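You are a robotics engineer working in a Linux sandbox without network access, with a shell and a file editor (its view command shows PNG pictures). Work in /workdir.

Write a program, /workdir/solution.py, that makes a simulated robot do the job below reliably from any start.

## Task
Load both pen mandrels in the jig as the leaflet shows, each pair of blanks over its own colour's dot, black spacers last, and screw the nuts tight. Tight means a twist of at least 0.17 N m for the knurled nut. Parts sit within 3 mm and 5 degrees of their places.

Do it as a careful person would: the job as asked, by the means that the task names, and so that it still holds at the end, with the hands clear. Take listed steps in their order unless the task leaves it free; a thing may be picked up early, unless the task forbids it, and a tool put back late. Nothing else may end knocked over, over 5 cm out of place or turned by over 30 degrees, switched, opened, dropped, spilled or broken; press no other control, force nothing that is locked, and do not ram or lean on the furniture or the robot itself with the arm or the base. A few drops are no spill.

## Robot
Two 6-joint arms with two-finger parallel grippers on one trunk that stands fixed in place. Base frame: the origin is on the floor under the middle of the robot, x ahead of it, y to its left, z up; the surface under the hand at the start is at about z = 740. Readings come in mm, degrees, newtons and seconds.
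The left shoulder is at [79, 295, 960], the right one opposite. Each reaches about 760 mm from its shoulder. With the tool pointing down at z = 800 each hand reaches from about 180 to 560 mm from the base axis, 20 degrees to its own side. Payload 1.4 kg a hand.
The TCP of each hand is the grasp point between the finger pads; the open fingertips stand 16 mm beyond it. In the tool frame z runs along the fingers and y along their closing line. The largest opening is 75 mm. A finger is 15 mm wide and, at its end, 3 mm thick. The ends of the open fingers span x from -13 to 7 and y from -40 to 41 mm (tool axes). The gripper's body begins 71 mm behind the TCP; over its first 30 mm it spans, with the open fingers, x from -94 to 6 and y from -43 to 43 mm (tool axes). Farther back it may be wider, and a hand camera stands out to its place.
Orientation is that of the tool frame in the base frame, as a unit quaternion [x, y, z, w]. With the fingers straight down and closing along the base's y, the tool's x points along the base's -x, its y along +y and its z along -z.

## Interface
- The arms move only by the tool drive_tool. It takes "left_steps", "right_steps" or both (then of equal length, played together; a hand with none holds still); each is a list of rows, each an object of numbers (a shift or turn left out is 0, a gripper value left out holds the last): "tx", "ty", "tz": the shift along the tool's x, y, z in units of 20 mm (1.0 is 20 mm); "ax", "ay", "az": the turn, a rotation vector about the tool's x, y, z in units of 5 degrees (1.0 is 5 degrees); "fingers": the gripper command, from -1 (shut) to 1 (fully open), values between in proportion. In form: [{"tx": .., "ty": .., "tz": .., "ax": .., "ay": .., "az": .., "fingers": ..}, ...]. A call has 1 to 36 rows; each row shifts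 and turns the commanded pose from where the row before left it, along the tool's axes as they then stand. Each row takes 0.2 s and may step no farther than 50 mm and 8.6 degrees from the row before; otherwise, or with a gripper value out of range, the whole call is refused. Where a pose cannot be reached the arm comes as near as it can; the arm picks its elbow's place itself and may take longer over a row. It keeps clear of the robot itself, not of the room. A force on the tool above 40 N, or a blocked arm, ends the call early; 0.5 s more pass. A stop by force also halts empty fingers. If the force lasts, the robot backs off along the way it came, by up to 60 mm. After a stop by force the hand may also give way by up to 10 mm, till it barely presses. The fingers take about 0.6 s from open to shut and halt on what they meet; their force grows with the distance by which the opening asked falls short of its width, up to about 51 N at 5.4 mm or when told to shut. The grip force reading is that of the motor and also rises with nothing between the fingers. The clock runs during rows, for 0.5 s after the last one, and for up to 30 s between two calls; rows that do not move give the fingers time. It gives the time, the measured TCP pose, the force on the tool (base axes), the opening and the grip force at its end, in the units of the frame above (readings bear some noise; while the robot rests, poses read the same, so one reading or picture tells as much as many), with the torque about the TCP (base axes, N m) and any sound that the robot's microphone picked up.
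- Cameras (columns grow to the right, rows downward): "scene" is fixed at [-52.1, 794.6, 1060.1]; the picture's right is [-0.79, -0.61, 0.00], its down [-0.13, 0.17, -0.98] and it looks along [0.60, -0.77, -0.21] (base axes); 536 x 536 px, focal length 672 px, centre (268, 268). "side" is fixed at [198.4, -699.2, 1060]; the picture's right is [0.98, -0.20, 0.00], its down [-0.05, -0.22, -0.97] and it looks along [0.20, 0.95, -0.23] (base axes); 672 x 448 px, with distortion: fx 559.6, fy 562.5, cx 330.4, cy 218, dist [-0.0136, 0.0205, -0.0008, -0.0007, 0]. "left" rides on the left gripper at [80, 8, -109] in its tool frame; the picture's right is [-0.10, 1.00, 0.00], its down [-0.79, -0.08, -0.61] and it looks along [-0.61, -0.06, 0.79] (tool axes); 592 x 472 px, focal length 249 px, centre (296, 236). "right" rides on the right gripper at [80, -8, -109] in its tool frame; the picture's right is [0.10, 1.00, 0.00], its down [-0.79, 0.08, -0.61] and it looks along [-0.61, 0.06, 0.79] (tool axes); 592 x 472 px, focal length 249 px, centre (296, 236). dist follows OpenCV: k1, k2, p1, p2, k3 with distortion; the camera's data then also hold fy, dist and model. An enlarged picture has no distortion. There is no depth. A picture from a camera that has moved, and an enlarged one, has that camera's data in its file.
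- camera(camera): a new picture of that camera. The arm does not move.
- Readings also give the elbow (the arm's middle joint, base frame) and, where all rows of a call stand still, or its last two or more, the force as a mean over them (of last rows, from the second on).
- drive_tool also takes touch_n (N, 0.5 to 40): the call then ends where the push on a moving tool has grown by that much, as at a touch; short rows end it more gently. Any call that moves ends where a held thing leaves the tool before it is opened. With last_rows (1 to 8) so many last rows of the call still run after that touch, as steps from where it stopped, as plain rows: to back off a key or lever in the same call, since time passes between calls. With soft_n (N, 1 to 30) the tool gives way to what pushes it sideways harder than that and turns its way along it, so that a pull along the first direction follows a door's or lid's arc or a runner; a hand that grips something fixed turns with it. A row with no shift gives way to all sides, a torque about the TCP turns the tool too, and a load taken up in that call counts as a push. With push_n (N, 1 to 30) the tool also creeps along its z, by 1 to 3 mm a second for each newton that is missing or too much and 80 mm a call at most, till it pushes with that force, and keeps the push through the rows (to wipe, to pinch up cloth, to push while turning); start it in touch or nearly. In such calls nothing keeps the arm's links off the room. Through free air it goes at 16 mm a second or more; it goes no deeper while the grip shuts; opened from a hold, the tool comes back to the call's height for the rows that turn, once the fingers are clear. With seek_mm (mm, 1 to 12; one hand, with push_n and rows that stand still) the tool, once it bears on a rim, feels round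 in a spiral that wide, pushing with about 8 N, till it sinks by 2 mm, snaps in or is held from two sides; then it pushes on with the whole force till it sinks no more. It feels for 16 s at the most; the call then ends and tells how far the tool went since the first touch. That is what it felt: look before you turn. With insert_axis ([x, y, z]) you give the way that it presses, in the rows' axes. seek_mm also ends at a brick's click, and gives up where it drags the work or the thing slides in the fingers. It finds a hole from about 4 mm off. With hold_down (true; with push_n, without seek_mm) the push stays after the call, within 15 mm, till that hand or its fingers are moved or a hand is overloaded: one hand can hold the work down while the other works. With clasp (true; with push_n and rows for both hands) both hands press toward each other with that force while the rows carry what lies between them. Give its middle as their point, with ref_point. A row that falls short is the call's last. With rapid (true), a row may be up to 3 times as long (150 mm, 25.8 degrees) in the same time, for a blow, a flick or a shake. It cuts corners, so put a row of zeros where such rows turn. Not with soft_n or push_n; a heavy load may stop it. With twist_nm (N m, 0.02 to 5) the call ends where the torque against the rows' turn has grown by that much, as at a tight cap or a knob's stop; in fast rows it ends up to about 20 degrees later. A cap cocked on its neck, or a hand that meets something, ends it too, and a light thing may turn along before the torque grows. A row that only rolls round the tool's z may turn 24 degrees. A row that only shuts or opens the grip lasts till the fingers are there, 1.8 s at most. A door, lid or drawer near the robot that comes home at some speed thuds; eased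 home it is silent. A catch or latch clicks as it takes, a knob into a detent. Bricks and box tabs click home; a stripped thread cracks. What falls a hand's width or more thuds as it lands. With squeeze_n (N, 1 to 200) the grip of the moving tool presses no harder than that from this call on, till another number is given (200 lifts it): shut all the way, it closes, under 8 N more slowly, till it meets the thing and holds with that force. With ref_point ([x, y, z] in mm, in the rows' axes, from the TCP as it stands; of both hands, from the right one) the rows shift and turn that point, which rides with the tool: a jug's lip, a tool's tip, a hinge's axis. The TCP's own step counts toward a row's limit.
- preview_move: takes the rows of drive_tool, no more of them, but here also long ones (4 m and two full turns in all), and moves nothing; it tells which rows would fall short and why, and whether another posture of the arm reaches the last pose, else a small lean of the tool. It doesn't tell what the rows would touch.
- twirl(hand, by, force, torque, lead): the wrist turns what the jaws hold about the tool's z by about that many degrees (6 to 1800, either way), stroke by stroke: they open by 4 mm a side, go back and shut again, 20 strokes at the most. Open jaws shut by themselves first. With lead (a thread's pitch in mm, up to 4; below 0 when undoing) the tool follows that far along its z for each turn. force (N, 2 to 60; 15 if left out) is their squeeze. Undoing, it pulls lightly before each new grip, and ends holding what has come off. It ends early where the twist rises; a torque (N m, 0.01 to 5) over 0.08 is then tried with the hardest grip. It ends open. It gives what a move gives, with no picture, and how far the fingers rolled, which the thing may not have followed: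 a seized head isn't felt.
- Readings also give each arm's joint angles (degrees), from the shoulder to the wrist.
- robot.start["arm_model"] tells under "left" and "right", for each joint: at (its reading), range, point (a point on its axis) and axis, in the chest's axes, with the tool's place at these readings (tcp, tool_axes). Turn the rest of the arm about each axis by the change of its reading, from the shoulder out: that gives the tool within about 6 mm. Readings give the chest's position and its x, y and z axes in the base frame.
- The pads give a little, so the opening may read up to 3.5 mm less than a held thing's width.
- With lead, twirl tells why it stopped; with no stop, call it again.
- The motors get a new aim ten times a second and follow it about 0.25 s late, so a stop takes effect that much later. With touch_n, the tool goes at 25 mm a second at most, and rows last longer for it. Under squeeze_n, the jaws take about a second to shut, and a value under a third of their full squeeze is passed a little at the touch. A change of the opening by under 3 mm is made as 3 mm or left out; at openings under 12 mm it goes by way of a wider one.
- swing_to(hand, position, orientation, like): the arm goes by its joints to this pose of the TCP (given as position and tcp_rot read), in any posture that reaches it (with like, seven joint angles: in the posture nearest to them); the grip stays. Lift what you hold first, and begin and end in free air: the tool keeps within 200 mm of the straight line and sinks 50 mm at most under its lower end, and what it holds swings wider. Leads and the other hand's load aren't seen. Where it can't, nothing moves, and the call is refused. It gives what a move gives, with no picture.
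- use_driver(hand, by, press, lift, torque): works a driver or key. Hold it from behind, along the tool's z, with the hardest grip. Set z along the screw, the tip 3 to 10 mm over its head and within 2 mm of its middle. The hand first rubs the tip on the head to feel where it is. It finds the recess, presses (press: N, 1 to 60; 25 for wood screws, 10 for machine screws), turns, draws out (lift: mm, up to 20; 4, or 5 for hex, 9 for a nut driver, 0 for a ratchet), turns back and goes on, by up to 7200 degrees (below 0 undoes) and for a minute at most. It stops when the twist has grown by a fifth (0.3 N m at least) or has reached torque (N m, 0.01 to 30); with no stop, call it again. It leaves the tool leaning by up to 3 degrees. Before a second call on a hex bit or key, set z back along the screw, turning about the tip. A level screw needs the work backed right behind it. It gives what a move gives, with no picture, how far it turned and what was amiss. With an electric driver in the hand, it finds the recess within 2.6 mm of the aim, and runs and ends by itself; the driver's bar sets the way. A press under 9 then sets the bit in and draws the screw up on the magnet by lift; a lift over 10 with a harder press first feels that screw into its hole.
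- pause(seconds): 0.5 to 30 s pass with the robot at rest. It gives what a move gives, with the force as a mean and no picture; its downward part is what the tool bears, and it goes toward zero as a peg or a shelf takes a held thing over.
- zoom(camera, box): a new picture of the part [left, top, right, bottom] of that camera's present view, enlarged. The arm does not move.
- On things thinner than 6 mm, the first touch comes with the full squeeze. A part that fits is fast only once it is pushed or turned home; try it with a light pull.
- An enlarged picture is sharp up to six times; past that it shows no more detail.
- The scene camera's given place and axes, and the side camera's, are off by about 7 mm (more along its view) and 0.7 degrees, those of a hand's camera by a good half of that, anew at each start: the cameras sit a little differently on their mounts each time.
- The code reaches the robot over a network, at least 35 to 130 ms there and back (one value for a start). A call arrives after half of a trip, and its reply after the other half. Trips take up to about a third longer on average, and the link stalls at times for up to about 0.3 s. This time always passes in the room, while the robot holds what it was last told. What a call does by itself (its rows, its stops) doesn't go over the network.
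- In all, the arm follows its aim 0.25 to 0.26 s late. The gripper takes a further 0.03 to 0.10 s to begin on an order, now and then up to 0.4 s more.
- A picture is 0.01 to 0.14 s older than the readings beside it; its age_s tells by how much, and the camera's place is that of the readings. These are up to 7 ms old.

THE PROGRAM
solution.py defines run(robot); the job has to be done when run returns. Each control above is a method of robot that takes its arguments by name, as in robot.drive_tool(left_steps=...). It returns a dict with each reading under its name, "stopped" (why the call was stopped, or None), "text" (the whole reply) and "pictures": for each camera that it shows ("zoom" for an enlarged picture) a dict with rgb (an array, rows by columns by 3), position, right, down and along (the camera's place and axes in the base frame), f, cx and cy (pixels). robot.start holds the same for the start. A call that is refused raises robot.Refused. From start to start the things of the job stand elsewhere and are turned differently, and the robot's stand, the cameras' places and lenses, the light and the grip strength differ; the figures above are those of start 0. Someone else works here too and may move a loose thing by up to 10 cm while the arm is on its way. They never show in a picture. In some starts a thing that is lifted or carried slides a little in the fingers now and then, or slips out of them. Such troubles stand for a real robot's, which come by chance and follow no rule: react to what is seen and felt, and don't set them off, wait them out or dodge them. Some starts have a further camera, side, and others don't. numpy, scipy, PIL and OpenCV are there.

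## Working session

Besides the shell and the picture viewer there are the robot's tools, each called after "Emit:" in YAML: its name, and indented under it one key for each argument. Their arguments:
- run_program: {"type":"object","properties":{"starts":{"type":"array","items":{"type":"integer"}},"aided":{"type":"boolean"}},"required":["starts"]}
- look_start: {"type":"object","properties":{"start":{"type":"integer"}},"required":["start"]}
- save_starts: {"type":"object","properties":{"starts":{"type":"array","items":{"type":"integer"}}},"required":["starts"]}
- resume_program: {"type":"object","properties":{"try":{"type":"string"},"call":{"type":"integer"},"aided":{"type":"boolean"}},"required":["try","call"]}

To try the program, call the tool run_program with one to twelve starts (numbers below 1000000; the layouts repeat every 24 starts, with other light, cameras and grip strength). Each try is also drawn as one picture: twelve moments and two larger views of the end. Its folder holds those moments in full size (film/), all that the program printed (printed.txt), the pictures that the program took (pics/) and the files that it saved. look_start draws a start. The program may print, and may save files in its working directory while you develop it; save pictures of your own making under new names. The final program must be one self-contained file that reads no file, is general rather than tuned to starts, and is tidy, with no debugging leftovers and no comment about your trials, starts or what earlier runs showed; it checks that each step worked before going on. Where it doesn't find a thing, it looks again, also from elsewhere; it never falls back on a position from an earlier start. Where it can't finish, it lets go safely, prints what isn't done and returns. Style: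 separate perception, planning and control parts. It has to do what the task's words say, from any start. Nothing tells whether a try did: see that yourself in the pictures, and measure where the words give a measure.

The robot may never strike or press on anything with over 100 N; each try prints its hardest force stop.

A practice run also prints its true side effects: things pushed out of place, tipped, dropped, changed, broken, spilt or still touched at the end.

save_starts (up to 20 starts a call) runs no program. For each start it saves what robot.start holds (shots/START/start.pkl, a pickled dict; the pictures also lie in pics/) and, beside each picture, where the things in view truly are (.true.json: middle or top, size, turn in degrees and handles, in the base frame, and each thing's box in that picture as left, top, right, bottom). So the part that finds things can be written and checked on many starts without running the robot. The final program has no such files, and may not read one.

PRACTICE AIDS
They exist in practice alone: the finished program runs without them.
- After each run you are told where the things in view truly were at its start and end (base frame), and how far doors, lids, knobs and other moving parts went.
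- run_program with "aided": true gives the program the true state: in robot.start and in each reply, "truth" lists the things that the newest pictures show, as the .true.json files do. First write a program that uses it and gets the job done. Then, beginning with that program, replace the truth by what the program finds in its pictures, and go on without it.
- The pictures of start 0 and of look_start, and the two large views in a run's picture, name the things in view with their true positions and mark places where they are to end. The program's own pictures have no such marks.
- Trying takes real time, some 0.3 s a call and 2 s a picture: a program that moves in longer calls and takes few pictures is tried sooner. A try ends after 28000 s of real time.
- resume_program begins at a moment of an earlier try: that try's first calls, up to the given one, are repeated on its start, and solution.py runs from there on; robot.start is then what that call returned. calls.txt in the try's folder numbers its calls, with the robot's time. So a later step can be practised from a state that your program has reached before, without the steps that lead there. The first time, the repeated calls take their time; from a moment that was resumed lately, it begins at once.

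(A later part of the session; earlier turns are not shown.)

```bash
cd /workdir; sed -n 1,330p src/g_skills.py
```

```text
# ======================================================================================
# Skills
# ======================================================================================

LOOSE_SQUEEZE, USUAL_SQUEEZE, FULL_SQUEEZE = 1, 22, 200
SQUEEZE = {"mandrel": FULL_SQUEEZE, "nut": 30}
SNUG, TIGHT = 0.13, 0.28                                 # N m; the job asks for 0.17 at least
NUT_GAP = 46.0
CARRIED = TABLE + JIG_HEIGHT + 14                        # the height of a carried mandrel's lower end
HIGHEST_HOLD = 148.0                                     # on a mandrel; from higher, its hexagon is out of sight
HANGING_HOLD = 172.0                                     # from here up, its tip clears the palm of an upright hand
READY = 7.0                                              # over the tip, which a held part then leaves in sight


def tip_of(stack, bare=MANDREL - 40):
    """A mandrel with the piece to aim by: its tip, or the spacer right under it."""
    if stack.needs == "nut":
        low = stack.filled - HEIGHTS["spacer"]
        return replace(stack.bodies[0], feature=partial(raised_contour, kind="spacer", low=low), pivot=low + 8)
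    return replace(stack.bodies[0], feature=partial(tip_contour, bare=max(bare, stack.filled + 2)), pivot=MANDREL - 6)


class Worker:
    """What one arm can do with the parts."""

    def __init__(self, arm, world):
        self.arm, self.world = arm, world
        self.gripped = None                              # the load as the fingers closed on it

    # ---- Looking

    def look(self, body, radius, turning=(0, 0, 0), farther=0.03, least=0.55, held=False):
        """A close look at a body that lies within radius mm of where it is thought to be."""
        arm = self.arm
        view = arm.close_view(contour(body, arm.frame.eye)[0], radius)
        screens = [other for other in self.world.of_kind("mandrel", *PARTS) if level_distance(other.at, body.at) > 14
                   and level_distance(other.at, view.eye) < level_distance(body.at, view.eye)]
        for screen in screens + [arm.held] if arm.load and not held else screens:
            for hull in hulls_of(screen):
                view.hide(hull)
        found = locate(body, view, radius, turning, farther, 1.5 * (held and body.height > 30))
        if body.kind == "mandrel" and body.lying:        # its rod looks the same all along
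            found = found.moved(found.axes[:, 2] * ((body.middle - found.middle) @ found.axes[:, 2]))
        if found.score < least:
            raise Unseen(f"the {body.kind} is not seen where it should be")
        return Fix(found, unit(found.middle - view.eye), 1.0 if body.kind in PARTS or body.feature else 2.0)

    def holds(self):
        load = self.arm.load
        return load is not None and self.arm.gap > min(width_of(load), load.height) - 4

    @property
    def held_at(self):
        """How far from its lower end the mandrel is held."""
        return self.arm.load.local(ROD_PINCH)[2]

    def find_held_mandrel(self, sunk):
        """Look for the mandrel where it was, then wherever it may have slid, swung and rolled to."""
        arm, hangs = self.arm, self.held_at > HANGING_HOLD
        held = collar_of(arm.held, SOCKET_DEPTH + 2) if sunk and not hangs else shank_of(arm.held)
        pinch = carried(arm.pose, arm.load.point([[0, 0, self.held_at]]) * [1, 0, 1])[0]
        view = arm.close_view(pinch - np.outer([100, 225] if hangs else [20, 105], held.axes[:, 2]), 40 if hangs else 22)
        search = partial(find_pinched, held, pinch, arm.pose[:3, 1], view)
        found = search(self.held_at + evenly(3, 1.5), evenly(1.5, 1.5), evenly(8, 8))
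        if found.score < 0.72:
            holds, swings = (np.arange(165, 237, 5), evenly(21, 1.2)) if hangs else (np.arange(85, 170, 2.5), evenly(24, 3))
            other = search(holds, swings, np.arange(-30, 30, 7.5))
            if other.score > found.score + 0.03 + sunk * np.linalg.norm(other.axes[:, 2] - held.axes[:, 2]):
                found = other
        if found.score > 0.5:
            return found
        if not hangs and shows_bare_rod(held, pinch, view):
            raise Slid("the mandrel has slid through the fingers")
        raise Unseen("the mandrel is not seen in the hand")

    def find_held_part(self, turning):
        """Look for the part where it was, then where it may have slid or swung to."""
        held, pads = self.arm.held, self.arm.pose[:3, 1]
        axis, clear = held.axes[:, 2], 0.48 if held.kind == "steel" else 0.58
        fixes = [self.look(held, 6, turning * axis, farther=0.0, least=0.0, held=True)]
        for swing in (0, 18):
            if fixes[-1].body.score > clear:
                break
            rough = self.look(held.moved(-5 * UP), 15, swing * pads, least=0.0, held=True).body
            fixes.append(self.look(rough, 4, swing / 4 * pads, farther=0.0, least=0.0, held=True))
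            fixes[-1].body.score -= 0.08 * bool(swing)
        fix = max(fixes, key=lambda each: each.body.score)
        if fix.body.score < 0.33:
            raise Unseen(f"the {held.kind} is not seen in the hand")
        found, gripped = fix.body, self.gripped.posed(self.arm.pose @ self.gripped.pose)
        if found.axes[:, 2] @ gripped.axes[:, 2] < 0.998:
            return found
        expected = gripped.moved(axis * ((found.at - gripped.at) @ axis))   # unless it has swung, the grip tells its distance too
        blend = combined([Fix(expected, fix.sight, 0.5), fix], 0.5)
        return found.moved(fix.sight * ((blend.middle - found.middle) @ fix.sight))

    def look_at_load(self, turning=0.0, sunk=False):
        """Correct where the held thing sits between the fingers."""
        arm = self.arm
        if not self.holds():
            raise Trouble(f"the {arm.load.kind} is not in the hand")
        found = self.find_held_mandrel(sunk) if arm.load.kind == "mandrel" else self.find_held_part(turning)
        print("   load", (found.at - arm.held.at).round(1), turn_of(found.axes @ arm.held.axes.T).round(1), "%.2f" % found.score)
        arm.load = found.posed(np.linalg.inv(arm.pose) @ found.pose)

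    def watch_mandrel(self):
        """A mandrel that slides stays between the fingers, so only a look tells."""
        before = self.held_at
        try:
            self.look_at_load()
        except Slid:
            raise
        except Unseen:
            return
        if self.held_at > min(before + 8, HIGHEST_HOLD):
            raise Slid("the mandrel has slid in the fingers")

    def carry(self, pose):
        """Take the held thing through free air, to this pose of the tool."""
        self.arm.travel(self.arm.reach(pose), self.watch_mandrel if self.arm.load.kind == "mandrel" else None)

    def holding(self, pose):
        """The tool's pose that puts the held thing at this one."""
        return pose @ np.linalg.inv(self.arm.load.pose)

    # ---- Taking

    def close_on(self, body, grip):
        """Shut the fingers, which pull the body into line with their pads."""
        arm = self.arm
        arm.shut(SQUEEZE.get(body.kind, USUAL_SQUEEZE))
        least, most = [body.height if grip.endwise else width_of(body, askew) for askew in (0, 45 * bool(grip.askew))]
        if not least - 4 < arm.gap < most + 2.5:
            raise Trouble(f"the fingers did not close on the {body.kind} as they should")
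        arm.load = load = body.posed(np.linalg.inv(arm.pose) @ body.pose)
        if not grip.endwise:
            pinch = load.point([0, 0, grip.height])
            axes = turned(np.degrees(np.cross(load.axes[:, 2], unit(load.axes[:, 2] * [1, 0, 1])))) @ load.axes
            askew = wrap(bearing(axes[1]), 90) * (body.kind in BLANKS and not grip.askew)
            arm.load = replace(load, at=pinch * [1, 0, 1] - grip.height * axes[:, 2], axes=axes @ yawed(askew))
        self.gripped = arm.load

    def lift(self, part, grip, height):
        """Raise a part just gripped; if it has slid in the fingers, set it back."""
        arm = self.arm
        arm.straight(shifted(arm.pose, height * UP))
        self.look_at_load(45 * bool(grip.askew))
        if arm.load.local(grip.pinch)[2] > part.height + 1.5:
            arm.straight(shifted(arm.pose, min(part.middle[2] - arm.held.middle[2], 0) * UP), step=7)
            arm.open(arm.gap + 2 * JAW_ROOM)
            self.world.bodies.append(part)
            arm.back_off()
            raise Retry(f"the {part.kind} slid in the fingers")

    def raise_mandrel(self):
        """Lift the held mandrel over rack and jig."""
        arm = self.arm
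        for _ in range(3):
            arm.straight(shifted(arm.pose, max(CARRIED - arm.held.at[2], 0) * UP))
            self.look_at_load()
            if self.held_at > HIGHEST_HOLD:
                break
            if arm.held.at[2] > CARRIED - 8:
                return
        raise Slid("the mandrel has slid too far in the fingers")

    def hang_mandrel(self, *way):
        """Ease the grip, go this way and stand the hand up, so that the mandrel swings to hang under it."""
        arm, yaw, held_at = self.arm, self.arm.held.yaw, max(self.held_at, HANGING_HOLD + 1)
        arm.shut(LOOSE_SQUEEZE)
        arm.straight(*way, hanging_pose(arm, (arm.pose, *way)[-1]))
        arm.shut(FULL_SQUEEZE)
        plumb = pose_of(carried(arm.pose, np.array([ROD_PINCH]))[0] - held_at * UP, yawed(yaw))
        arm.load = arm.load.posed(np.linalg.inv(arm.pose) @ plumb)

    def come_from_the_side(self, mandrel, grip, azimuth):
        """Put the open fingers round a standing mandrel; returns it as it was seen."""
        arm, tool = self.arm, grip.tool(azimuth)
        arm.open(30)
        arm.travel(arm.reach(shifted(mandrel.pose @ tool, -STAND_OFF * forward(mandrel.pose @ tool))))
        fixes = [self.look(collar_of(mandrel), 12, 30 * UP)]
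        if abs(wrap(fixes[0].body.yaw - mandrel.yaw)) > 12:
            mandrel.at, mandrel.axes = fixes[0].body.at, fixes[0].body.axes
            raise Retry("the mandrel is turned")
        arm.straight(fixes[0].body.pose @ tool)
        found = combined(fixes + [self.look(fixes[0].body, 5, 3 * UP)])
        arm.settle(found.pose @ tool, 1.0, 2.5)
        return found

    def come_from_above(self, part, grip, azimuth):
        """Put the open fingers round a thing on the table; returns it as it was seen."""
        arm, tool, hover = self.arm, grip.tool(azimuth), hover_height(part, grip) * UP
        turning = UP * (10 if part.lying else 4 * (part.kind in BLANKS))
        if part.kind == "mandrel":
            part = rod_of(part, grip.height)
        arm.open(grip.opening(part))
        arm.travel(arm.reach(shifted(part.pose @ tool, hover)))
        least = 0.3 if part.lying and part.kind == "steel" else 0.55   # its flank mirrors the table
        fixes = [self.look(part, 12, turning, least=least)]
        found = combined([Fix(part, UP, 0.0), *fixes], 3.0)
        arm.settle(shifted(found.pose @ tool, hover), 2.0, 6.0, 2.0)
        arm.straight(arm.above(found.pose @ tool, 5), step=7)
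        for _ in range(3):
            with suppress(Trouble):                      # from this low, a neighbour may hide it
                fixes.append(self.look(found, 5, farther=0.0, least=min(least, 0.45)))
                found = combined(fixes)
            ready = arm.above(found.pose @ tool, 5)
            if np.hypot(*arm.miss(ready)[:2]) < 1.5:
                break
            arm.settle(ready, 1.1, 2.5, 1.5)
        for _ in range(2):
            arm.nod(0.5 - arm.miss(found.pose @ tool)[2])
            if arm.miss(found.pose @ tool)[2] > -2.5:
                break
        print("   pick", arm.miss(found.pose @ tool)[:3])
        return found

    def take(self, body, grip, azimuth):
        arm, standing_mandrel = self.arm, body.kind == "mandrel" and not body.lying
        found = (self.come_from_the_side if standing_mandrel else self.come_from_above)(body, grip, azimuth)
        body.at, body.axes = found.at, found.axes
        if np.linalg.norm(arm.miss(found.pose @ grip.tool(azimuth))[:3]) > 6:
            raise Retry(f"the fingers do not get round the {body.kind}")
        self.close_on(found, grip)
        self.world.bodies.remove(body)
        if standing_mandrel:
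            self.raise_mandrel()
        elif body.kind == "mandrel":
            self.hang_mandrel(*shifted(raised(arm.chain, arm.pose, body, grip.height), 6 * UP))
        elif body.lying:
            arm.straight(shifted(arm.pose, (hover_height(body, grip) + 10) * UP))
        else:
            self.lift(body, grip, hover_height(body, grip) + 10)

    # ---- Fitting

    def upright_at(self, place, azimuth):
        """The pose of the held thing, upright at a place, with the fingers pointing along azimuth."""
        own = np.linalg.inv(self.arm.load.pose)
        return pose_of(place, yawed(azimuth - bearing(forward(own))))

    def bring(self, pose, step=6.0):
        """Move the held thing straight to a pose; returns how far above it the thing stays."""
        self.arm.straight(self.holding(pose), step=step)
        return self.arm.held.at[2] - pose[2, 3]

    def retreat(self):
        self.arm.straight(shifted(self.arm.pose, -STAND_OFF * forward(self.arm.pose)))

    def let_go(self):
        self.arm.open(width_of(self.arm.load) + 2 * JAW_ROOM + 2)
        self.retreat()

    def resting_at(self, place, grip, azimuth):
        """The tool's pose that rests the held part at a place; where the hand can't get so low, the part leans."""
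        if place.lying:
            return place.pose @ grip.tool(azimuth)
        azimuth += place.yaw + grip.askew
        tool = self.holding(self.upright_at(np.zeros(3), azimuth))
        lean = max(np.degrees(np.arccos(-tool[2, 2])) - steepest(place), 0)
        return pose_of(place.at + PARTS[place.kind][0] * np.sin(np.radians(lean)) * UP, turned(lean * heading(azimuth + 90))) @ tool

    def put_down(self, place, grip, azimuth):
        """Leave the held part on the table, as place shows it; returns it as it should now stand."""
        arm, hover = self.arm, (place.height - grip.height + 27) * UP
        self.carry(shifted(self.resting_at(place, grip, azimuth), hover))
        with suppress(Unseen):                           # the table stops it in any case
            self.look_at_load()
        goal = self.resting_at(place, grip, azimuth)
        arm.straight(arm.above(goal, 6), step=7)
        arm.nod((1.5 if place.lying else 3) - arm.miss(goal)[2])
        part = Body(place.kind, np.r_[arm.held.at[:2], place.at[2]], yawed(arm.held.yaw))
        arm.open(grip.opening(part))
        arm.straight(shifted(arm.pose, hover), step=7)
        return part

    def see_standing(self, part):
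        found = self.look(part, 9, 6 * UP * (part.kind in BLANKS)).body
        self.world.bodies.append(replace(found, at=np.r_[found.at[:2], part.at[2]]))

    def enter(self, mouth):
        """Feel the held mandrel's taper into a hole."""
        arm = self.arm
        self.carry(self.holding(shifted(mouth, 14 * UP)))
        for offset in feeling_round(2.5):
            self.look_at_load()
            arm.settle(self.holding(shifted(mouth, offset + 3 * UP)), 0.8, 3.0, point=arm.load.at)
            if self.bring(shifted(mouth, offset - 22 * UP)) < 6.5:
                return
            self.bring(shifted(mouth, offset + 4 * UP))
        raise Trouble("the mandrel does not enter its hole")

    def stand_on_table(self):
        """Stand the held mandrel on a free spot."""
        arm = self.arm
        arm.straight(shifted(arm.pose, max(CARRIED - arm.held.at[2], 0) * UP))
        pose = parking_pose(arm, self.world)
        if pose is None:
            raise Barred("there is no place to stand the mandrel on")
        arm.travel(arm.reach(self.holding(shifted(pose, (CARRIED - TABLE) * UP))))
        self.bring(shifted(pose, 12 * UP))
        with suppress(Unseen):
            self.look_at_load()
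        arm.settle(self.holding(shifted(pose, 8 * UP)), 4.0, 4.0, point=arm.load.at, tries=5)
        for depth in range(0, 70, 6):
            left = self.bring(shifted(pose, -depth * UP)) + depth
            print("   lower", depth, "%.1f" % left, arm.held.at.round(1), arm.held.axes[:, 2])
            if left > 5:
                break
        return Body("mandrel", arm.held.at * [1, 1, 0] + TABLE * UP, yawed(arm.held.yaw))

    def set_mandrel_aside(self):
        """Let go of a mandrel where it stands safely, so that it can be gripped anew."""
        arm, hole = self.arm, None
        try:
            self.look_at_load(sunk=True)
            if arm.held.at[2] < TABLE + RACK_HEIGHT - 15 and self.held_at < HANGING_HOLD:
                hole = hole_under(self.world, arm.held.at)
        except Slid:                                     # it may reach down to the table
            longest = np.clip(arm.pose[2, 3] - TABLE, self.held_at, MANDREL)
            arm.load = arm.load.moved((self.held_at - longest) * arm.load.axes[:, 2])
            hole = hole_under(self.world, arm.pose[:3, 3])
            if hole is None:
                arm.straight(shifted(arm.pose, (CARRIED - TABLE) * UP))
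                self.hang_mandrel()
                self.look_at_load()
        except Unseen:
            pass
        self.world.bodies.append(self.stand_on_table() if hole is None else Body("mandrel", hole, yawed(arm.held.yaw)))
```

```bash
cd /workdir; sed -n 330,540p src/g_skills.py; cat src/h_job.py
```

```text
        self.world.bodies.append(self.stand_on_table() if hole is None else Body("mandrel", hole, yawed(arm.held.yaw)))
        arm.open(FULL_GAP / 2)
        self.retreat()

    def find_socket(self, stack, tool):
        """Place a socket by looking past the held mandrel on both sides."""
        socket, fixes = Body("socket", stack.socket, self.world.jig.axes), []
        for pose in outlooks(self.arm, self.world, tool, socket.at):
            self.carry(pose)
            fixes.append(self.look(socket, 9))
        if not fixes:
            raise Barred("there is no place from which to see the socket")
        return combined(fixes)

    def insert_mandrel(self, stack, azimuth):
        arm, jig = self.arm, self.world.jig
        axes = self.upright_at(stack.socket, azimuth)[:3, :3]
        axes = yawed(wrap(jig.yaw - bearing(axes[:, 0]), 60)) @ axes
        socket = self.find_socket(stack, self.holding(pose_of(stack.socket + 18 * UP, axes)))
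        self.enter(pose_of(socket.at, axes))
        mandrel = Body("mandrel", socket.at - (SHANK + SOCKET_DEPTH) * UP, jig.axes)
        for twist in (0, 5, -5, 10, -10, 18, -18, 0):
            if self.bring(pose_of(mandrel.at - 4 * UP, yawed(twist) @ axes)) < 7.5:
                break
            self.look_at_load(sunk=True)
        self.look_at_load(sunk=True)
        found = arm.held
        print("   stand", (found.point(COLLAR_TOP * UP) - mandrel.point(COLLAR_TOP * UP)).round(1))
        if np.linalg.norm((found.point(SHANK * UP) - mandrel.point(SHANK * UP)) / [14, 14, 2 * SOCKET_DEPTH]) > 1:
            raise Trouble("the mandrel is not in its socket")
        self.world.bodies.append(mandrel)
        self.let_go()
        with suppress(Unseen):
            found = self.look(collar_of(mandrel, SOCKET_DEPTH + 2), 14, 30 * UP, least=0.45).body
        if found.at[2] - mandrel.at[2] > 5:
            mandrel.at, mandrel.axes = mandrel.at + SOCKET_DEPTH * UP, yawed(found.yaw)
            raise Retry("the mandrel stands too high in its socket")
        stack.bodies.append(mandrel)

    def aim_at_tip(self, stack, azimuth, offset, fixes):
        """Hold the part over the rod, from where a nod puts it on the tip."""
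        arm = self.arm
        for attempt in range(8):
            tip = combined(fixes)
            ready = arm.above(self.holding(self.upright_at(tip.top + offset, azimuth)), READY)
            miss = arm.miss(ready, arm.load.at)
            if attempt == 0:
                arm.straight(ready)
                self.look_at_load()
            elif np.hypot(*miss[:2]) < 0.7 + 0.05 * attempt and abs(miss[2]) < 2.5:
                break
            else:
                arm.settle(ready, 0.55, 2.0, 2.0, point=arm.load.at, tries=8)
            fixes.append(self.look(tip, 5, least=0.25))
        stack.shift(tip.top - stack.bodies[0].top)

    def engage(self, stack, azimuth):
        """Put the held part's bore over the rod's tip; a part that meets the tip slides ahead on it."""
        arm = self.arm
        self.carry(self.holding(self.upright_at(stack.bodies[0].top + 26 * UP, azimuth)))
        for ahead in (-0.4, -0.4, 1.4, -2.2, 3.2, -4.0):
            fixes = [self.look(tip_of(stack), 8, least=0.25)]
            self.aim_at_tip(stack, azimuth, ahead * heading(azimuth), fixes)
            top = stack.bodies[0].top
            arm.nod(arm.held.at[2] - top[2] + 9)
            print("   engage", ahead, arm.held.at - top, np.array([(f.body.top - top) @ f.sight for f in fixes]).round(1))
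            if top[2] - arm.held.at[2] > 4.5 and level_distance(top, arm.held.at) < 5:
                return
            arm.nod(-16)
        raise Trouble(f"the {arm.load.kind} does not go onto the rod")

    def see_seated(self, stack, part):
        """Enter a part in its stack once it is seen to sit there."""
        arm, pose, blank = self.arm, self.arm.pose, part.kind in BLANKS
        for aside in (0, 25, -25):
            with suppress(Trouble):
                if aside:
                    arm.travel(arm.reach(shifted(pose, aside * pose[:3, 1] + 20 * UP - 10 * forward(pose))))
                found = self.look(part, 7, 45 * UP * blank, least=0.65 if blank else 0.42).body
                print("   seated %.2f" % found.score, found.at - part.at, "yaw %.0f" % wrap(found.yaw - self.world.jig.yaw, 90))
                if part.kind == "nut":
                    stack.threaded = found.at[2] > stack.thread_start[2] - 3
                    part.at = stack.thread_start if stack.threaded else stack.seat(part)
                if abs(part.at[2] - found.at[2]) < 5:
                    stack.bodies.append(part)
                    return self.world.bodies.append(part)
        raise Unseen(f"the {part.kind} is not seen on the rod")

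    def look_on_rod(self, stack, kind, grip, azimuth):
        """A part that was lost at the rod may have slid down it."""
        part = Body(kind, np.zeros(3), yawed(azimuth * (kind in BLANKS)))
        part.at = stack.thread_start if kind == "nut" else stack.seat(part)
        tool = pose_of(part.at, np.eye(3)) @ grip.tool(azimuth)
        rise = max(stack.entry(part)[2] - part.at[2] - 80, 0)
        self.arm.travel(self.arm.reach(shifted(tool, rise * UP - STAND_OFF * forward(tool))))
        with suppress(Unseen):
            self.see_seated(stack, part)

    def thread_part(self, stack, azimuth):
        """Lead the held part down the rod as far as the hand can go, and let it slide home."""
        arm = self.arm
        self.engage(stack, azimuth)
        top, seat = stack.bodies[0].top, stack.seat(arm.load)
        start, part = self.holding(self.upright_at(top, azimuth)), arm.load.posed(self.upright_at(seat, azimuth))
        depth = free_depth(arm, start, top[2] - seat[2] - 2, self.world)
        arm.straight(shifted(start, -min(depth, part.height + THREAD + 4) * UP))
        apart = 0.0
        with suppress(Unseen):
            apart = level_distance(self.look(tip_of(stack, MANDREL), 12, least=0.4).body.top, arm.held.top)
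        print("   apart %.1f" % apart)
        if apart > 6.5:
            arm.straight(shifted(start, 2 * READY * UP))
            raise Trouble(f"the {part.kind} went past the rod")
        with suppress(Stopped):
            arm.straight(shifted(start, -depth * UP))
        print("   lowered", "%.0f of %.0f" % (depth, top[2] - seat[2]), arm.miss(shifted(start, -depth * UP))[:3].round(1))
        self.let_go()
        self.see_seated(stack, part)

    # ---- The nut

    def start_nut(self, stack, azimuth):
        """Slide the nut down to where the thread takes it, and give it its first turn."""
        arm = self.arm
        self.engage(stack, azimuth)
        seat = stack.thread_start
        start = self.holding(self.upright_at(seat - UP, azimuth))
        with suppress(Stopped):
            arm.nod(arm.held.at[2] - seat[2] + 3)
            arm.swing(start, seat, 0, max(free_turn(arm, start, seat, self.world.solids(stack.bodies)), -90), twist_nm=SNUG)
        arm.open(NUT_GAP)
        arm.swing(start, seat, -arm.miss(start)[5], 0, 8)
        self.retreat()
        self.see_seated(stack, Body("nut", seat))

    def wrench(self, start, centre):
        """Turn a snug nut in small steps; returns the greatest twist that two readings agreed on."""
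        arm = self.arm
        arm.swing(start, centre, 0, -6, 3)
        idle = max(0.02, arm.twist)
        arm.shut(FULL_SQUEEZE)
        twists, gaps = [0.0], []
        for angle in np.arange(-6, -50, -2.0):
            arm.swing(start, centre, angle, angle - 2)
            twists.append(arm.twist - idle)
            gaps.append(arm.gap)
            if twists[-1] > TIGHT:
                arm.send([{}])
                twists[-1] = min(twists[-1], arm.twist - idle + 0.03)
            if twists[-1] > TIGHT or arm.gap < 2 * PARTS["nut"][0] - 4:
                break
        print("   wrench idle %.2f" % idle, np.array(twists), np.array(gaps))
        return max(twists)

    def come_to_nut(self, stack, tool):
        arm, nut = self.arm, stack.bodies[-1]
        arm.open(NUT_GAP)
        arm.travel(arm.reach(shifted(nut.pose @ tool, -STAND_OFF * forward(tool))))
        stack.shift(self.look(nut, 8, least=0.35).body.at - nut.at)
        arm.straight(nut.pose @ tool)

    def line_up(self, stack, tool, look=True):
        """Centre the open fingers on the nut; returns the tool's pose."""
        arm, nut = self.arm, stack.bodies[-1]
        if look:
            arm.resync()
            with suppress(Unseen):
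                stack.shift((self.look(nut, 4, farther=0.0, least=0.35).body.at - nut.at) * [0.5, 0.5, 1])
        arm.settle(nut.pose @ tool, 1.8, 3.0, 2.0, tries=5)
        return nut.pose @ tool

    def take_nut_off(self, stack, grip, azimuth):
        arm, tool = self.arm, grip.tool(azimuth)
        self.come_to_nut(stack, tool)
        self.line_up(stack, tool)
        self.close_on(stack.bodies[-1], grip)
        arm.straight(shifted(arm.pose, NUT_LIFT * UP), step=5)
        self.world.bodies.remove(stack.bodies.pop())
        self.look_at_load()

    def screw_down(self, stack, grip, azimuth):
        """Turn the nut stroke by stroke till it is snug, then wrench it tight."""
        arm, nut, tool = self.arm, stack.bodies[-1], grip.tool(azimuth)
        self.come_to_nut(stack, tool)
        sweep = partial(free_turn, arm, solids=self.world.solids(stack.bodies))
        twist = 0.0
        for stroke in range(12 + int(8 * 360 / max(-sweep(nut.pose @ tool, nut.at), 30))):
            start = self.line_up(stack, tool, twist > SNUG or stroke % 3 == 0)
            try:
                if twist >= SNUG:
                    twist = self.wrench(start, nut.at)
                else:
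                    arm.shut(USUAL_SQUEEZE)
                    arm.swing(start, nut.at, 0, sweep(start, nut.at), twist_nm=SNUG)
            except Stopped:
                twist = SNUG
            angle = -arm.miss(start)[5]
            print("   stroke", stroke, "%.0f" % angle, arm.gap, "%.2f" % twist, "over spacer %.1f" % (nut.at[2] - stack.bodies[-2].top[2]))
            nut.at = nut.at + angle / 360 * PITCH * UP
            arm.open(NUT_GAP)
            arm.swing(start, nut.at, angle, 0, 8)
            if twist > TIGHT:
                stack.tight = True
                return self.retreat()
        raise Trouble("the nut does not get tight")

# ======================================================================================
# The job
# ======================================================================================

class Job:
    MOST_SETBACKS = 20

    def __init__(self, robot):
        self.world = World()
        self.arms = [Arm(robot, side, self.world) for side in ("left", "right")]
        self.survey = Survey(self.arms, self.world)
        self.worker, self.transfer = None, None          # these stay set while a step is unfinished
        self.lost, self.doubted = None, []

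    def call_up(self, arm):
        self.survey.take_turn(arm)
        self.worker = Worker(arm, self.world)
        return self.worker

    def take(self, transfer):
        worker, body = self.call_up(transfer.arm), transfer.body
        try:
            worker.take(body, transfer.grip, transfer.taking)
        except Trouble as trouble:
            self.world.mishaps.append((transfer.arm.chain, body.pose @ transfer.grip.tool(transfer.taking)))
            self.doubt(body, isinstance(trouble, (Retry, Barred)))
            raise

    def doubt(self, body, mildly):
        """A thing that was not taken as planned is searched for anew, sooner or later."""
        in_hole = hole_under(self.world, body.at) is not None
        if not (in_hole and mildly):
            self.doubted.append(body)
        if body in self.world.bodies and self.doubted.count(body) > (2 if in_hole else 1 if mildly else 0):
            self.world.bodies.remove(body)

    def put_down(self, place, azimuth):
        """A part that has lain may roll or tip back, so it is left to be searched for."""
        part, self.lost = self.worker.put_down(place, self.transfer.grip, azimuth), place.at
        if not self.transfer.body.lying:
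            self.worker.see_standing(part)

    def deliver(self, transfer):
        worker, goal, grip, kind = self.worker, transfer.goal, transfer.grip, transfer.body.kind
        if goal is None:
            return worker.set_mandrel_aside()
        if isinstance(goal, Body):
            return self.put_down(goal, transfer.leaving)
        fit_in = {"mandrel": worker.insert_mandrel, "nut": worker.start_nut}.get(kind, worker.thread_part)
        for attempts_left in (3, 2, 1, 0):
            try:
                return fit_in(goal, self.world.jig.yaw + transfer.leaving)
            except Trouble as trouble:
                if not worker.holds():
                    raise
                if not attempts_left:
                    entry = pose_of(goal.entry(transfer.body), self.world.jig.axes)
                    self.world.mishaps.append((transfer.arm.chain, entry @ grip.tool(transfer.leaving)))
                    raise
                print(f"Trying again: {trouble}.")
            if kind == "mandrel":
                worker.raise_mandrel()
            else:
                worker.arm.back_off()

    def turn_nut_over(self, stack):
        """A nut that has slid past the thread is tried the other way up."""
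        transfer = overturning(self.arms, self.world, stack)
        if transfer is None:
            raise Hopeless("no hand can turn the nut over")
        self.transfer = replace(transfer, body=transfer.goal, taking=transfer.leaving)   # it is never put back
        self.call_up(transfer.arm).take_nut_off(stack, transfer.grip, transfer.taking)
        self.deliver(self.transfer)

    def recover(self):
        """Get the hand empty and into the open after a setback."""
        worker, arm, transfer = self.worker, self.worker.arm, self.transfer
        kind, goal, self.lost = transfer.body.kind, transfer.goal, arm.pose[:3, 3]
        if worker.holds() and kind == "mandrel":
            return worker.set_mandrel_aside()
        if worker.holds():
            arm.back_off()
            return self.put_down(transfer.body, transfer.taking)
        arm.open(min(arm.gap + 2 * JAW_ROOM, FULL_GAP))
        arm.back_off()
        if (isinstance(goal, Stack) and goal.bodies and goal.needs == kind and kind in self.world.missing()
                and level_distance(self.lost, goal.socket) < 80):
            worker.look_on_rod(goal, kind, transfer.grip, self.world.jig.yaw + transfer.leaving)

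    def step(self):
        """Do the next thing that is left to do."""
        loose_nuts = [stack for stack in self.world.stacks if stack.needs is None and not stack.tight]
        if self.worker:
            self.recover()
        elif self.world.missing():
            self.survey.review(self.world.jig.at if self.lost is None else self.lost)
        elif loose_nuts and not loose_nuts[0].threaded:
            self.turn_nut_over(loose_nuts[0])
        elif loose_nuts:
            arm, grip, azimuth = best_wrench(self.arms, self.world, loose_nuts[0])
            self.call_up(arm).screw_down(loose_nuts[0], grip, azimuth)
        else:
            transfer = next_transfer(self.arms, self.world)
            if transfer is None:
                raise Hopeless("no hand can get at the next part")
            self.transfer = transfer
            self.take(transfer)
            self.deliver(transfer)
        self.worker = None

    def work(self):
        self.survey.run()
        setbacks = 0
        while self.worker or not all(stack.tight for stack in self.world.stacks):
            try:
                self.step()
            except Trouble as trouble:
                print(f"Setback: {trouble}.")
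                setbacks += 1
                if setbacks > self.MOST_SETBACKS:
                    raise Hopeless("there were too many setbacks") from trouble

    def finish(self):
        """Leave the hands empty and clear, and tell what is left undone."""
        for _ in range(2):
            with suppress(Trouble):
                if self.worker:
                    self.recover()
                self.worker = None
        for arm in self.arms:
            with suppress(Trouble):
                arm.park()
        for stack in self.world.stacks:
            if stack.needs:
                print(f"The {stack.colour} side still lacks: {', '.join(ORDER[len(stack.bodies):])}.")
            elif not stack.tight:
                print(f"The nut on the {stack.colour} side is not tight.")


def run(robot):
    job = Job(robot)
    try:
        job.work()
        print("Both mandrels are loaded and their nuts are tight.")
    except (Hopeless, Trouble) as reason:
        print(f"The job is not done: {reason}.")
    job.finish()
```

```bash
cd /workdir; cat src/e_control.py src/f_survey.py
```

```text
# ======================================================================================
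# Control
# ======================================================================================

# Degrees by which each joint trails its aim: without load, for each N m of load, and to one side.
FRICTION = np.array([0.37, 0.65, 1.0, 0.75, 0.85, 0.85])
LOAD_FRICTION = np.array([0, 0.095, 0, 0.25, 0, 0])
BIAS = np.array([0.0, -0.35, -0.1, 0.0, 0.0, 0.0])
COMPLIANCE = np.array([0, 0.6, 0.7, 5, 5, 5])             # degrees for each N m that a held thing adds
STICTION = np.array([0.45, 0.6, 0.45, 0.4, 0.4, 0.35])
TAP_GAIN = np.array([0.45, 0.38, 0.48, 0.4, 0.42, 0.38])   # how far a joint follows a tap of one row
GEAR_PLAY, READING_NOISE = 0.15, 0.1
STRETCHED = 44.0                                         # with the elbow straighter, a tap throws the hand about
STAGE = 40.0


class Arm:
    """One arm with its hand and camera."""

    def __init__(self, robot, side, world):
        self.robot, self.side, self.world = robot, side, world
        self.chain = Chain(robot.start, side)
        self.play, self.joints, self.load = np.zeros(6), self.chain.zero, None
        self.stiction = np.array([STICTION] * 2)         # downward and upward, as last felt
        self.drift = np.zeros(6)                         # by how much moves have lately missed
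        self.read(robot.start)
        self.aim = self.joints
        self.command = self.chain.read_pose(self.joints)

    # ---- Readings

    def read(self, reply):
        self.reply = reply
        pose = pose_of(self.reading("position"), Rotation.from_quat(self.reading("tcp_rot")).as_matrix())
        self.moved_to(self.chain.joints_at(pose, self.reading("joint angles")[JOINTS], [0.05] * 3 + [0.1] * 3))

    def reading(self, name):
        return np.array(self.reply[f"{self.side}_{name}"], float)

    def moved_to(self, joints):
        change = joints - self.joints
        self.play = np.clip(self.play + change * (np.abs(change) > READING_NOISE) / GEAR_PLAY, -1, 1)
        self.joints = joints

    gap = property(lambda self: float(self.reading("finger_gap")))
    twist = property(lambda self: float(self.reading("torque")[2]))
    pose = property(lambda self: self.chain.pose(self.joints, self.play))
    held = property(lambda self: self.load.posed(self.pose @ self.load.pose))

    def view(self, box):
        """An enlarged picture, with the camera where it truly is."""
        view = View(self.robot.zoom(camera=self.side, box=[int(edge) for edge in box])["pictures"]["zoom"])
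        tool = view.pose @ np.linalg.inv(self.chain.read_mount)
        self.moved_to(self.chain.joints_at(tool, self.joints, [0.05] * 3 + [0.01] * 3))
        view.pose = self.pose @ self.chain.mount()
        return view

    def wide_view(self):
        """The half of the picture that the hand leaves free, at twice the size."""
        width, height = self.frame.size // 2
        left, right = self.view((0, 0, width, height)), self.view((width, 0, 2 * width, height))
        gain = np.median((left.rgb[:, -1] + 1.0) / (right.rgb[:, 0] + 1.0), 0)
        halves = [left.rgb / np.maximum(gain, 1), right.rgb * np.minimum(gain, 1)]
        left.rgb, left.pose = np.hstack(halves).round().astype(np.uint8), right.pose
        return left

    def close_view(self, points, border=8.0):
        """An enlarged picture of these points, with a border in mm."""
        frame = self.frame
        pixels = frame.project(points)
        reach = np.ptp(pixels, axis=0) / 2 + border * frame.focal / frame.depth(points).min()
        half = frame.size / 2 * np.clip((2 * reach / frame.size).max(), 1 / 6, 1)
        middle = np.clip((pixels.min(0) + pixels.max(0)) / 2, half, frame.size - half)
        return self.view(np.r_[middle - half, middle + half].round())

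    @property
    def frame(self):
        """The camera as it now stands, without a new picture."""
        view = copy(self.chain.lens)
        view.pose = self.pose @ self.chain.mount()
        return view

    # ---- Moves

    def rows_to(self, aim, rapid):
        """The rows that take the commanded pose to these joint aims."""
        goal, rows = self.chain.read_pose(aim), []
        shift, turn = np.split(difference(goal, self.command), 2)
        count = int(max(np.linalg.norm(shift) / 49, np.linalg.norm(turn) / 8.5) / (1 + 2 * rapid)) + 1
        for _ in range(count):
            values = np.r_[shift @ self.command[:3, :3] / 20, turn @ self.command[:3, :3] / 5] / count
            rows.append(dict(zip(("tx", "ty", "tz", "ax", "ay", "az"), values.tolist())))
            self.command = pose_of(self.command[:3, 3] + shift / count, turned(turn / count) @ self.command[:3, :3])
        self.command, self.aim = goal, aim
        self.moved_to(np.clip(self.joints, aim - 3.5 * FRICTION, aim + 3.5 * FRICTION))
        return rows

    def drive(self, aims, **options):
        """Go through joint aims, a row each."""
        self.send([row for aim in aims for row in self.rows_to(aim, "rapid" in options)], **options)

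    def send(self, rows, **options):
        for first in range(0, len(rows), 36):
            self.read(self.robot.drive_tool(**{f"{self.side}_steps": rows[first:first + 36]}, **options))
            stopped = self.reply["stopped"]
            if stopped or any("out of reach" in key for key in self.reply):
                self.aim, self.command = self.joints, self.chain.read_pose(self.joints)
                self.resync()
                raise Stopped(f"the {self.side} arm was stopped: {stopped}") if stopped else Short(f"the {self.side} arm fell short")

    def resync(self):
        """Tell the arm its commanded pose outright; rows only tell it steps, whose errors add up."""
        with suppress(self.robot.Refused):
            self.read(self.robot.swing_to(hand=self.side, position=self.command[:3, 3].tolist(),
                                          orientation=Rotation.from_matrix(self.command[:3, :3]).as_quat().tolist(),
                                          like=self.reading("joint angles").tolist()))

    def friction(self, joints):
        return FRICTION + LOAD_FRICTION * np.abs(self.chain.loads(joints))

    def bias(self, joints):
        """The middle of the friction's band: the aim that leaves each joint free of it."""
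        if self.load is None:
            return BIAS + self.drift
        lifts = np.degrees(self.chain.jacobian(self.chain.links(joints), self.load.middle)[..., 2, :]) / 1000
        return BIAS + self.drift + COMPLIANCE * WEIGHTS[self.load.kind] * lifts

    def glide(self, way, rest=2, **options):
        """Go through joint poses, a row each, with aims that lead them by the friction."""
        way = np.vstack([way] + [way[-1]] * rest)
        leads = [np.clip((self.aim - self.bias(self.joints) - self.joints) / self.friction(self.joints), -1, 1)]
        for step in np.diff(way, axis=0, prepend=[self.joints]):
            leads.append(np.clip(leads[-1] + step / 0.15, -1, 1))
        self.drive(way + self.bias(way) + leads[1:] * self.friction(way), **options)

    def tap(self, wanted):
        """Move the joints by small angles: a short, strong aim breaks their friction."""
        before, way = self.joints, np.sign(wanted)
        index = (way > 0).astype(int), np.arange(6)
        middle = before + self.bias(before)
        kick = way * (self.friction(before) + self.stiction[index]) + wanted / TAP_GAIN
        self.drive([middle, middle + kick, middle + wanted, middle + wanted], rapid=True)
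        self.play[0] = 0.0                               # the jolt leaves the first joint anywhere in its play
        short = (np.abs(wanted) - (self.joints - before) * way) * np.abs(way)
        stuck = (short > 0.85 * np.abs(wanted)) & (way != 0)
        self.stiction[index] = np.clip(self.stiction[index] + 0.1 * stuck + np.clip(short, -0.25, 0.1) / 2, -0.3, 1.1)

    def miss(self, goal, point=(0, 0, 0)):
        """The shift of a point of the tool, and the turn, that would take the tool to the goal."""
        offset = pose_of(point, np.eye(3))
        return difference(goal @ offset, self.pose @ offset)

    def settle(self, goal, level, upright, turn=1.0, point=(0, 0, 0), tries=16):
        """Bring the tool within these tolerances of the goal, or as near as it will go."""
        allowed, gently = np.array([level, level, upright, turn, turn, turn]), self.joints[2] < STRETCHED
        long_moves = 0
        for _ in range(tries):
            miss = self.miss(goal, point) / allowed
            if np.linalg.norm(miss) < 1 or long_moves > 3 - 2 * gently:
                return
            slope = self.chain.jacobian(self.chain.links(self.joints), point) / allowed[:, None]
            effects = np.linalg.norm(slope, axis=0)
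            for held_still in (1e6, 0.0):                # the first joint has most play, so it is spared if it can be
                wanted = np.linalg.solve(slope.T @ slope + np.diag(0.03 * effects ** 2 + 0.3 + held_still * np.eye(6)[0]),
                                         slope.T @ miss)
                if np.linalg.norm(miss - slope @ wanted) < 0.8:
                    break
            if gently or np.abs(wanted[:3]).max() > 1.0 or np.abs(wanted).max() > 2.0:
                self.follow([self.reach(goal)], 12)
                long_moves += 1
                continue
            worth = np.abs(wanted) * effects
            try:
                self.tap(np.clip(wanted, -0.6, 0.6) * (worth > min(0.3, worth.max() / 2)))
            except Short:                                # close to the robot's body, there is no room for taps
                gently = True

    def follow(self, way, step=45.0, rest=2):
        self.glide(paced([self.joints, *way], step), rest)

    def straight(self, *goals, step=9.0, **options):
        """Move the tool along straight lines through these poses."""
        pose, poses = self.pose, []
        for goal in goals:
            change = difference(goal, pose)
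            count = int(np.linalg.norm(change * TURN_WEIGHT) / step) + 2
            shares = np.linspace(0, 1, count + 1)[1:, None]
            poses += list(pose_of(pose[:3, 3] + shares * change[:3], turned(shares * change[3:]) @ pose[:3, :3]))
            pose = goal
        way, reached = self.chain.solve(np.array(poses), self.joints)
        if not reached.all():
            raise Barred(f"the {self.side} arm can't go straight to its goal")
        self.glide(way, **options)

    def nodded(self, joints, depth):
        """These joints, with the hand lowered by the shoulder alone."""
        return joints + [0, -depth / self.chain.jacobian(self.chain.links(joints))[2, 1], 0, 0, 0, 0]

    def nod(self, depth):
        """Lower the hand in a way that lets no other joint stray."""
        self.glide(np.linspace(self.joints, self.nodded(self.joints, depth), 6)[1:])

    def above(self, pose, depth):
        """The pose from which a nod of that depth leads to this one."""
        return self.chain.pose(self.nodded(self.reach(pose), -depth))

    def swing(self, pose, centre, first, last, step=6.0, **options):
        """Turn the tool from a pose about the upright through centre, from one angle to another."""
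        count = int(abs(last - first) / step) + 2
        angles = np.interp(np.arange(1.0, count + 1), [0, 1, count - 1, count], [0, 0.5, count - 1.5, count - 1]) / (count - 1)
        way, reached = self.chain.solve(swung(pose, centre, first + angles * (last - first)))
        if not reached.all():
            raise Barred(f"the {self.side} arm can't swing round the nut")
        self.glide(way, **options)

    def back_off(self):
        """Out from between the things, by the way that leaves most room."""
        steps, options = np.linspace(0.2, 1, 5)[:, None], []
        for back, up in ((0, 50), (STAND_OFF, 0), (STAND_OFF, 20), (30, 45), (0, 20)):
            goals = shifted(self.pose, steps * (up * UP - back * forward(self.pose)))
            joints, reached = self.chain.solve(goals, self.joints)
            if reached.all():
                options.append((clearance(self.chain, joints, self.world.solids(), self.gap, self.load).sum(), goals[-1]))
        if options:
            self.straight(max(options, key=lambda option: option[0])[1])

    def travel(self, goal, watch=None):
        """Go through free air to these joint readings; watch is called after each short stage."""
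        self.resync()
        way = route(self.chain, self.joints, goal, self.world.solids(), self.gap, self.load)
        if way is None:
            raise Barred(f"the {self.side} arm has no free way")
        if watch:
            rows = paced(way, 25)
            gone = np.linalg.norm(np.diff(self.chain.pose(rows)[:, :3, 3], axis=0), axis=1).cumsum()
            for stage in np.split(rows, np.flatnonzero(np.diff(gone // STAGE, prepend=0)) + 1):
                self.glide(stage)
                watch()
        else:
            self.follow(way[1:])
            self.drift += 0.2 * np.clip(goal - self.joints, -1, 1) * (np.abs(goal - way[-2]) > 1.5)

    def reach(self, pose):
        """Joint readings for a pose near the present one, or else in the usual posture."""
        for near in (self.joints, None)[::1 if level_distance(pose[:3, 3], self.pose[:3, 3]) < 100 else -1]:
            joints, reached = self.chain.solve(pose, near)
            if reached:
                return joints
        raise Barred(f"the {self.side} arm can't reach its goal")

    def rise(self):
        """From the start, straight up to over the tallest thing."""
        place = self.pose[:3, 3] * [1, 1, 0] + (TABLE + 312) * UP
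        axes = tool_axes(bearing(place - self.chain.points[0]), 22)
        self.follow([self.chain.solve(pose_of(place, axes), self.joints)[0]])

    def park(self):
        """Out of the other arm's way."""
        outward = np.sign(self.chain.points[0, 1]) * 60
        place = self.chain.points[0] * [1, 1, 0] + 290 * heading(outward) + (TABLE + 315) * UP
        goal = self.chain.solve(pose_of(place, tool_axes(outward, 20)))[0]
        if span(goal, self.joints) > 60:
            self.travel(goal)

    # ---- Fingers

    def work_fingers(self, fingers, **options):
        with suppress(Stopped):                          # a stop halts the fingers, but eases the arm
            return self.send([{"fingers": fingers}, {}], **options)
        self.send([{"fingers": fingers}, {}], **options)

    def open(self, gap=FULL_GAP):
        self.load = None
        self.work_fingers(2 * min(gap / FULL_GAP, 1.0) - 1)

    def shut(self, force):
        self.work_fingers(-1.0, squeeze_n=force)

class Survey:
    """Looks over the table with both hands, calibrates the arms and maps what it finds."""

    def __init__(self, arms, world):
        self.arms, self.world = arms, world
        self.shots, self.fingertips = [], {}
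        self.random = np.random.default_rng(0)
        cells = np.stack(np.meshgrid(*[np.arange(*ends, 30) for ends in AREA], TABLE), -1).reshape(-1, 3) + OVER_FLOOR
        self.cells = cells[np.min([level_distance(cells, arm.chain.points[0]) for arm in arms], 0) < 700]
        self.unseen = np.ones(len(self.cells))

    def take_turn(self, arm):
        for other in self.arms:
            if other is not arm:
                other.park()

    def shoot(self, arm):
        view = arm.wide_view()
        sightings = [(part.kind, view.project(part.middle), part.score, part.yaw) for part in find_parts(view, 0.52)]
        view.forget()
        self.unseen *= 1 - 0.75 * in_sight(arm.chain, arm.joints[None], self.cells, self.world.screens())[0]
        return Shot(arm.chain, arm.joints, arm.play, view, sightings)

    def learn(self, arm):
        """Take a shot and let it correct the calibration."""
        known = [part for part, _ in gather(self.shots, 16)]
        self.shots.append(self.shoot(arm))
        align(self.shots[-1], known)
        self.calibrate(22)

    def calibrate(self, tolerance):
        return adjust([arm.chain for arm in self.arms], self.shots, gather(self.shots, tolerance), self.fingertips)

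    def interest(self, places):
        """What a look at each cell is worth: most where it is unseen and near to these places."""
        nearest = level_distance(self.cells[:, None], places).min(1)
        return self.unseen * (0.15 + np.exp(-(nearest / 170) ** 2))

    def go_to_best(self, arm, poses, merit):
        for index in np.argsort(-merit)[:8]:
            way = route(arm.chain, arm.joints, poses[index], self.world.solids(), arm.gap, arm.load)
            with suppress(Stopped):
                if way:
                    return arm.follow(way[1:], rest=4)
        raise Trouble(f"the {arm.side} arm finds no place to look from")

    def high_poses(self, arm):
        """Poses to look down from, and how well each shows each cell."""
        self.take_turn(arm)
        poses = viewpoints(arm.chain, self.world, 900, TABLE + 295, (8, 38), self.random)
        return poses, in_sight(arm.chain, poses, self.cells, self.world.screens())

    def explore(self, arm, looks):
        """Look from above at the parts of the table that have been seen least."""
        poses, sight = self.high_poses(arm)
        for _ in range(looks):
            marks = np.array([part.middle for part, _ in gather(self.shots, 16)]).reshape(-1, 3)
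            overlap = np.minimum(in_sight(arm.chain, poses, marks, self.world.screens()).sum(1), 4) + 0.5
            self.go_to_best(arm, poses, sight @ self.interest(marks if len(marks) else [[400.0, 0, TABLE]]) * overlap)
            self.learn(arm)

    def refine(self, arm, looks):
        """Look at the parts from postures like those of the work, each unlike those before."""
        self.take_turn(arm)
        poses = viewpoints(arm.chain, self.world, 900, TABLE + 130, (20, 48), self.random)
        marks = np.array([part.middle for part, members in gather(self.shots, 12) if len(members) > 1])
        sight = np.minimum(in_sight(arm.chain, poses, marks, self.world.screens()).sum(1), 7)
        for _ in range(looks):
            before = np.array([shot.joints for shot in self.shots if shot.chain is arm.chain])
            self.go_to_best(arm, poses, sight * np.linalg.norm(poses[:, None] - before, axis=-1).min(1) ** 0.7)
            self.learn(arm)

    def see_fingertips(self, arm):
        views = [shot.view for shot in self.shots if shot.chain is arm.chain]
        own = copy(views[0])
        own.pose = arm.chain.mount()
        self.fingertips[arm.chain] = find_fingertips(views, own.project(FINGERTIP * [[1, -1, 1], [1, 1, 1]]))

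    def map_fixtures(self):
        views = [shot.view for shot in self.shots]
        jig, rack = find_jig(views), find_mandrels(views)
        if jig and rack:
            self.world.jig, self.world.bodies = jig, [jig, *rack]
        return bool(jig and rack)

    def map_parts(self):
        """Put the best-seen parts of each kind on the map; tells whether all are there."""
        self.world.bodies = [body for body in self.world.bodies if body not in self.world.loose(*PARTS)]
        views = [shot.view for shot in self.shots]
        for part, members in sorted(gather(self.shots, 10), key=lambda group: -group[0].score):
            if (len(self.world.of_kind(part.kind)) < COUNTS[part.kind] and len(members) > 1
                    and all(level_distance(part.at, other.at) > 12 for other in self.world.bodies)):
                self.world.bodies.append(confirm(part, views, [3, 3, 0, 0, 0, 10 * (part.kind in BLANKS)], (3, 2, 2)))
        return not self.world.missing()

    def map_clutter(self):
        solids = [solid for body in self.world.bodies for solid in solids_of(body)]
        circles = find_clutter([shot.view for shot in self.shots], lambda cells: distances(cells + UP, solids) < 25)
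        self.world.clutter = [column(place, radius + 20) for place, radius in circles]

    def run(self):
        for arm in self.arms:
            arm.rise()
        for attempt in range(4):
            for arm in self.arms:
                self.explore(arm, 3 if attempt else 5)
            self.calibrate(14)
            if self.map_fixtures():
                break
        else:
            raise Trouble("the jig and the mandrels were not found")
        self.map_parts()
        self.map_clutter()
        for arm in self.arms[::-1]:
            self.refine(arm, 5)
            self.see_fingertips(arm)
        for attempts_left in (2, 1, 0):
            self.calibrate(10)
            self.map_fixtures()
            if self.map_parts() or not attempts_left:
                break
            for arm in self.arms:
                self.explore(arm, 2)
        self.map_clutter()
        self.world.mark_spots()
        self.cells = np.vstack([self.cells, *map(perches_of, self.world.fixtures)])
        self.world.stacks = [Stack(self.world.jig, side) for side in (1, -1)]

    # ---- Things that have gone astray

    def masked(self, arm, view, bodies):
        for hull in finger_hulls(arm.pose, arm.gap) + [hull for body in bodies for hull in hulls_of(body)]:
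            view.hide(hull)
        return view

    def is_new(self, place, least, without=()):
        """Whether a place is this far from all that the map holds."""
        return AREA[0][0] - 30 < place[0] < AREA[0][1] and distances(place[None], self.world.solids(without))[0] > least

    def strays(self, arm, shot, lost):
        """The missing things that close views show where a shot has something that is not on the map."""
        view, tried, finds = self.masked(arm, shot.view, self.world.bodies), [], []
        patches = sorted(find_patches(view), key=lambda patch: level_distance(view.at_height(patch[0], TABLE), lost))
        for pixel, kinds in [(pixel, (kind,)) for kind, pixel, *_ in shot.sightings] + patches:
            place = view.at_height(pixel, TABLE + 8)
            kinds = [kind for kind in self.world.missing() if kind in kinds]
            new = self.is_new(place, 5) or "mandrel" in kinds and self.is_new(view.at_height(pixel, TABLE + SHANK + 13), 5)
            if (kinds and new and len(tried) < 7 and level_distance(place, view.eye) < 520
                    and all(level_distance(place, other) > 10 for other in tried)):
                tried.append(place)
                close = self.masked(arm, arm.close_view(place[None], 75 if "mandrel" in kinds else 35), self.world.bodies)
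                finds += sorted(find for kind in kinds
                                for find in identify(seen_toward(kind, close, close.project(place)), close))[-1:]
        return [find for find in finds if self.is_new(find.body.middle, 3)]

    def perched(self, arm):
        """The missing parts that close views surely show on the jig or on the rack."""
        finds = []
        for fixture, kind in product(self.world.fixtures, set(self.world.missing()) & set(PARTS)):
            places = perches_of(fixture)
            places = places[in_sight(arm.chain, arm.joints[None], places, self.world.screens())[0] > 0.7] - OVER_FLOOR
            if len(places) > 5:
                close = self.masked(arm, arm.close_view(places, 20), self.world.of_kind(*PARTS))
                finds += sorted(identify([body.moved(place) for place in places for body in resting_poses(kind)], close))[-1:]
        return [find for find in finds if find.sure]

    def review(self, lost):
        """Find what the map lacks, beginning round the place where it was lost; two looks have to agree."""
        self.unseen, earlier, latest = np.ones(len(self.cells)), [], []
        for turn, arm in enumerate(sorted(self.arms, key=lambda arm: level_distance(arm.chain.points[0], lost)) * 4):
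            poses, sight = self.high_poses(arm)
            for look in range(4):
                merit = sight @ self.interest([lost]) + sum(
                    300 * from_a_corner(arm.chain, poses, find.body, self.world.screens()) for find in latest)
                self.go_to_best(arm, poses, merit * (span(poses, arm.joints) > 150))
                earlier, latest = earlier + latest, self.strays(arm, self.shoot(arm), lost)
                latest += self.perched(arm) if turn or look > 1 else []
                for body in filter(None, starmap(agreed, product(latest, earlier))):
                    if body.kind in self.world.missing() and self.is_new(body.middle, 1, self.world.fixtures):
                        self.world.bodies.append(handier(self.arms, self.world, body))
                if not self.world.missing():
                    return
        raise Hopeless(f"a thing is not found again ({', '.join(self.world.missing())})")
```

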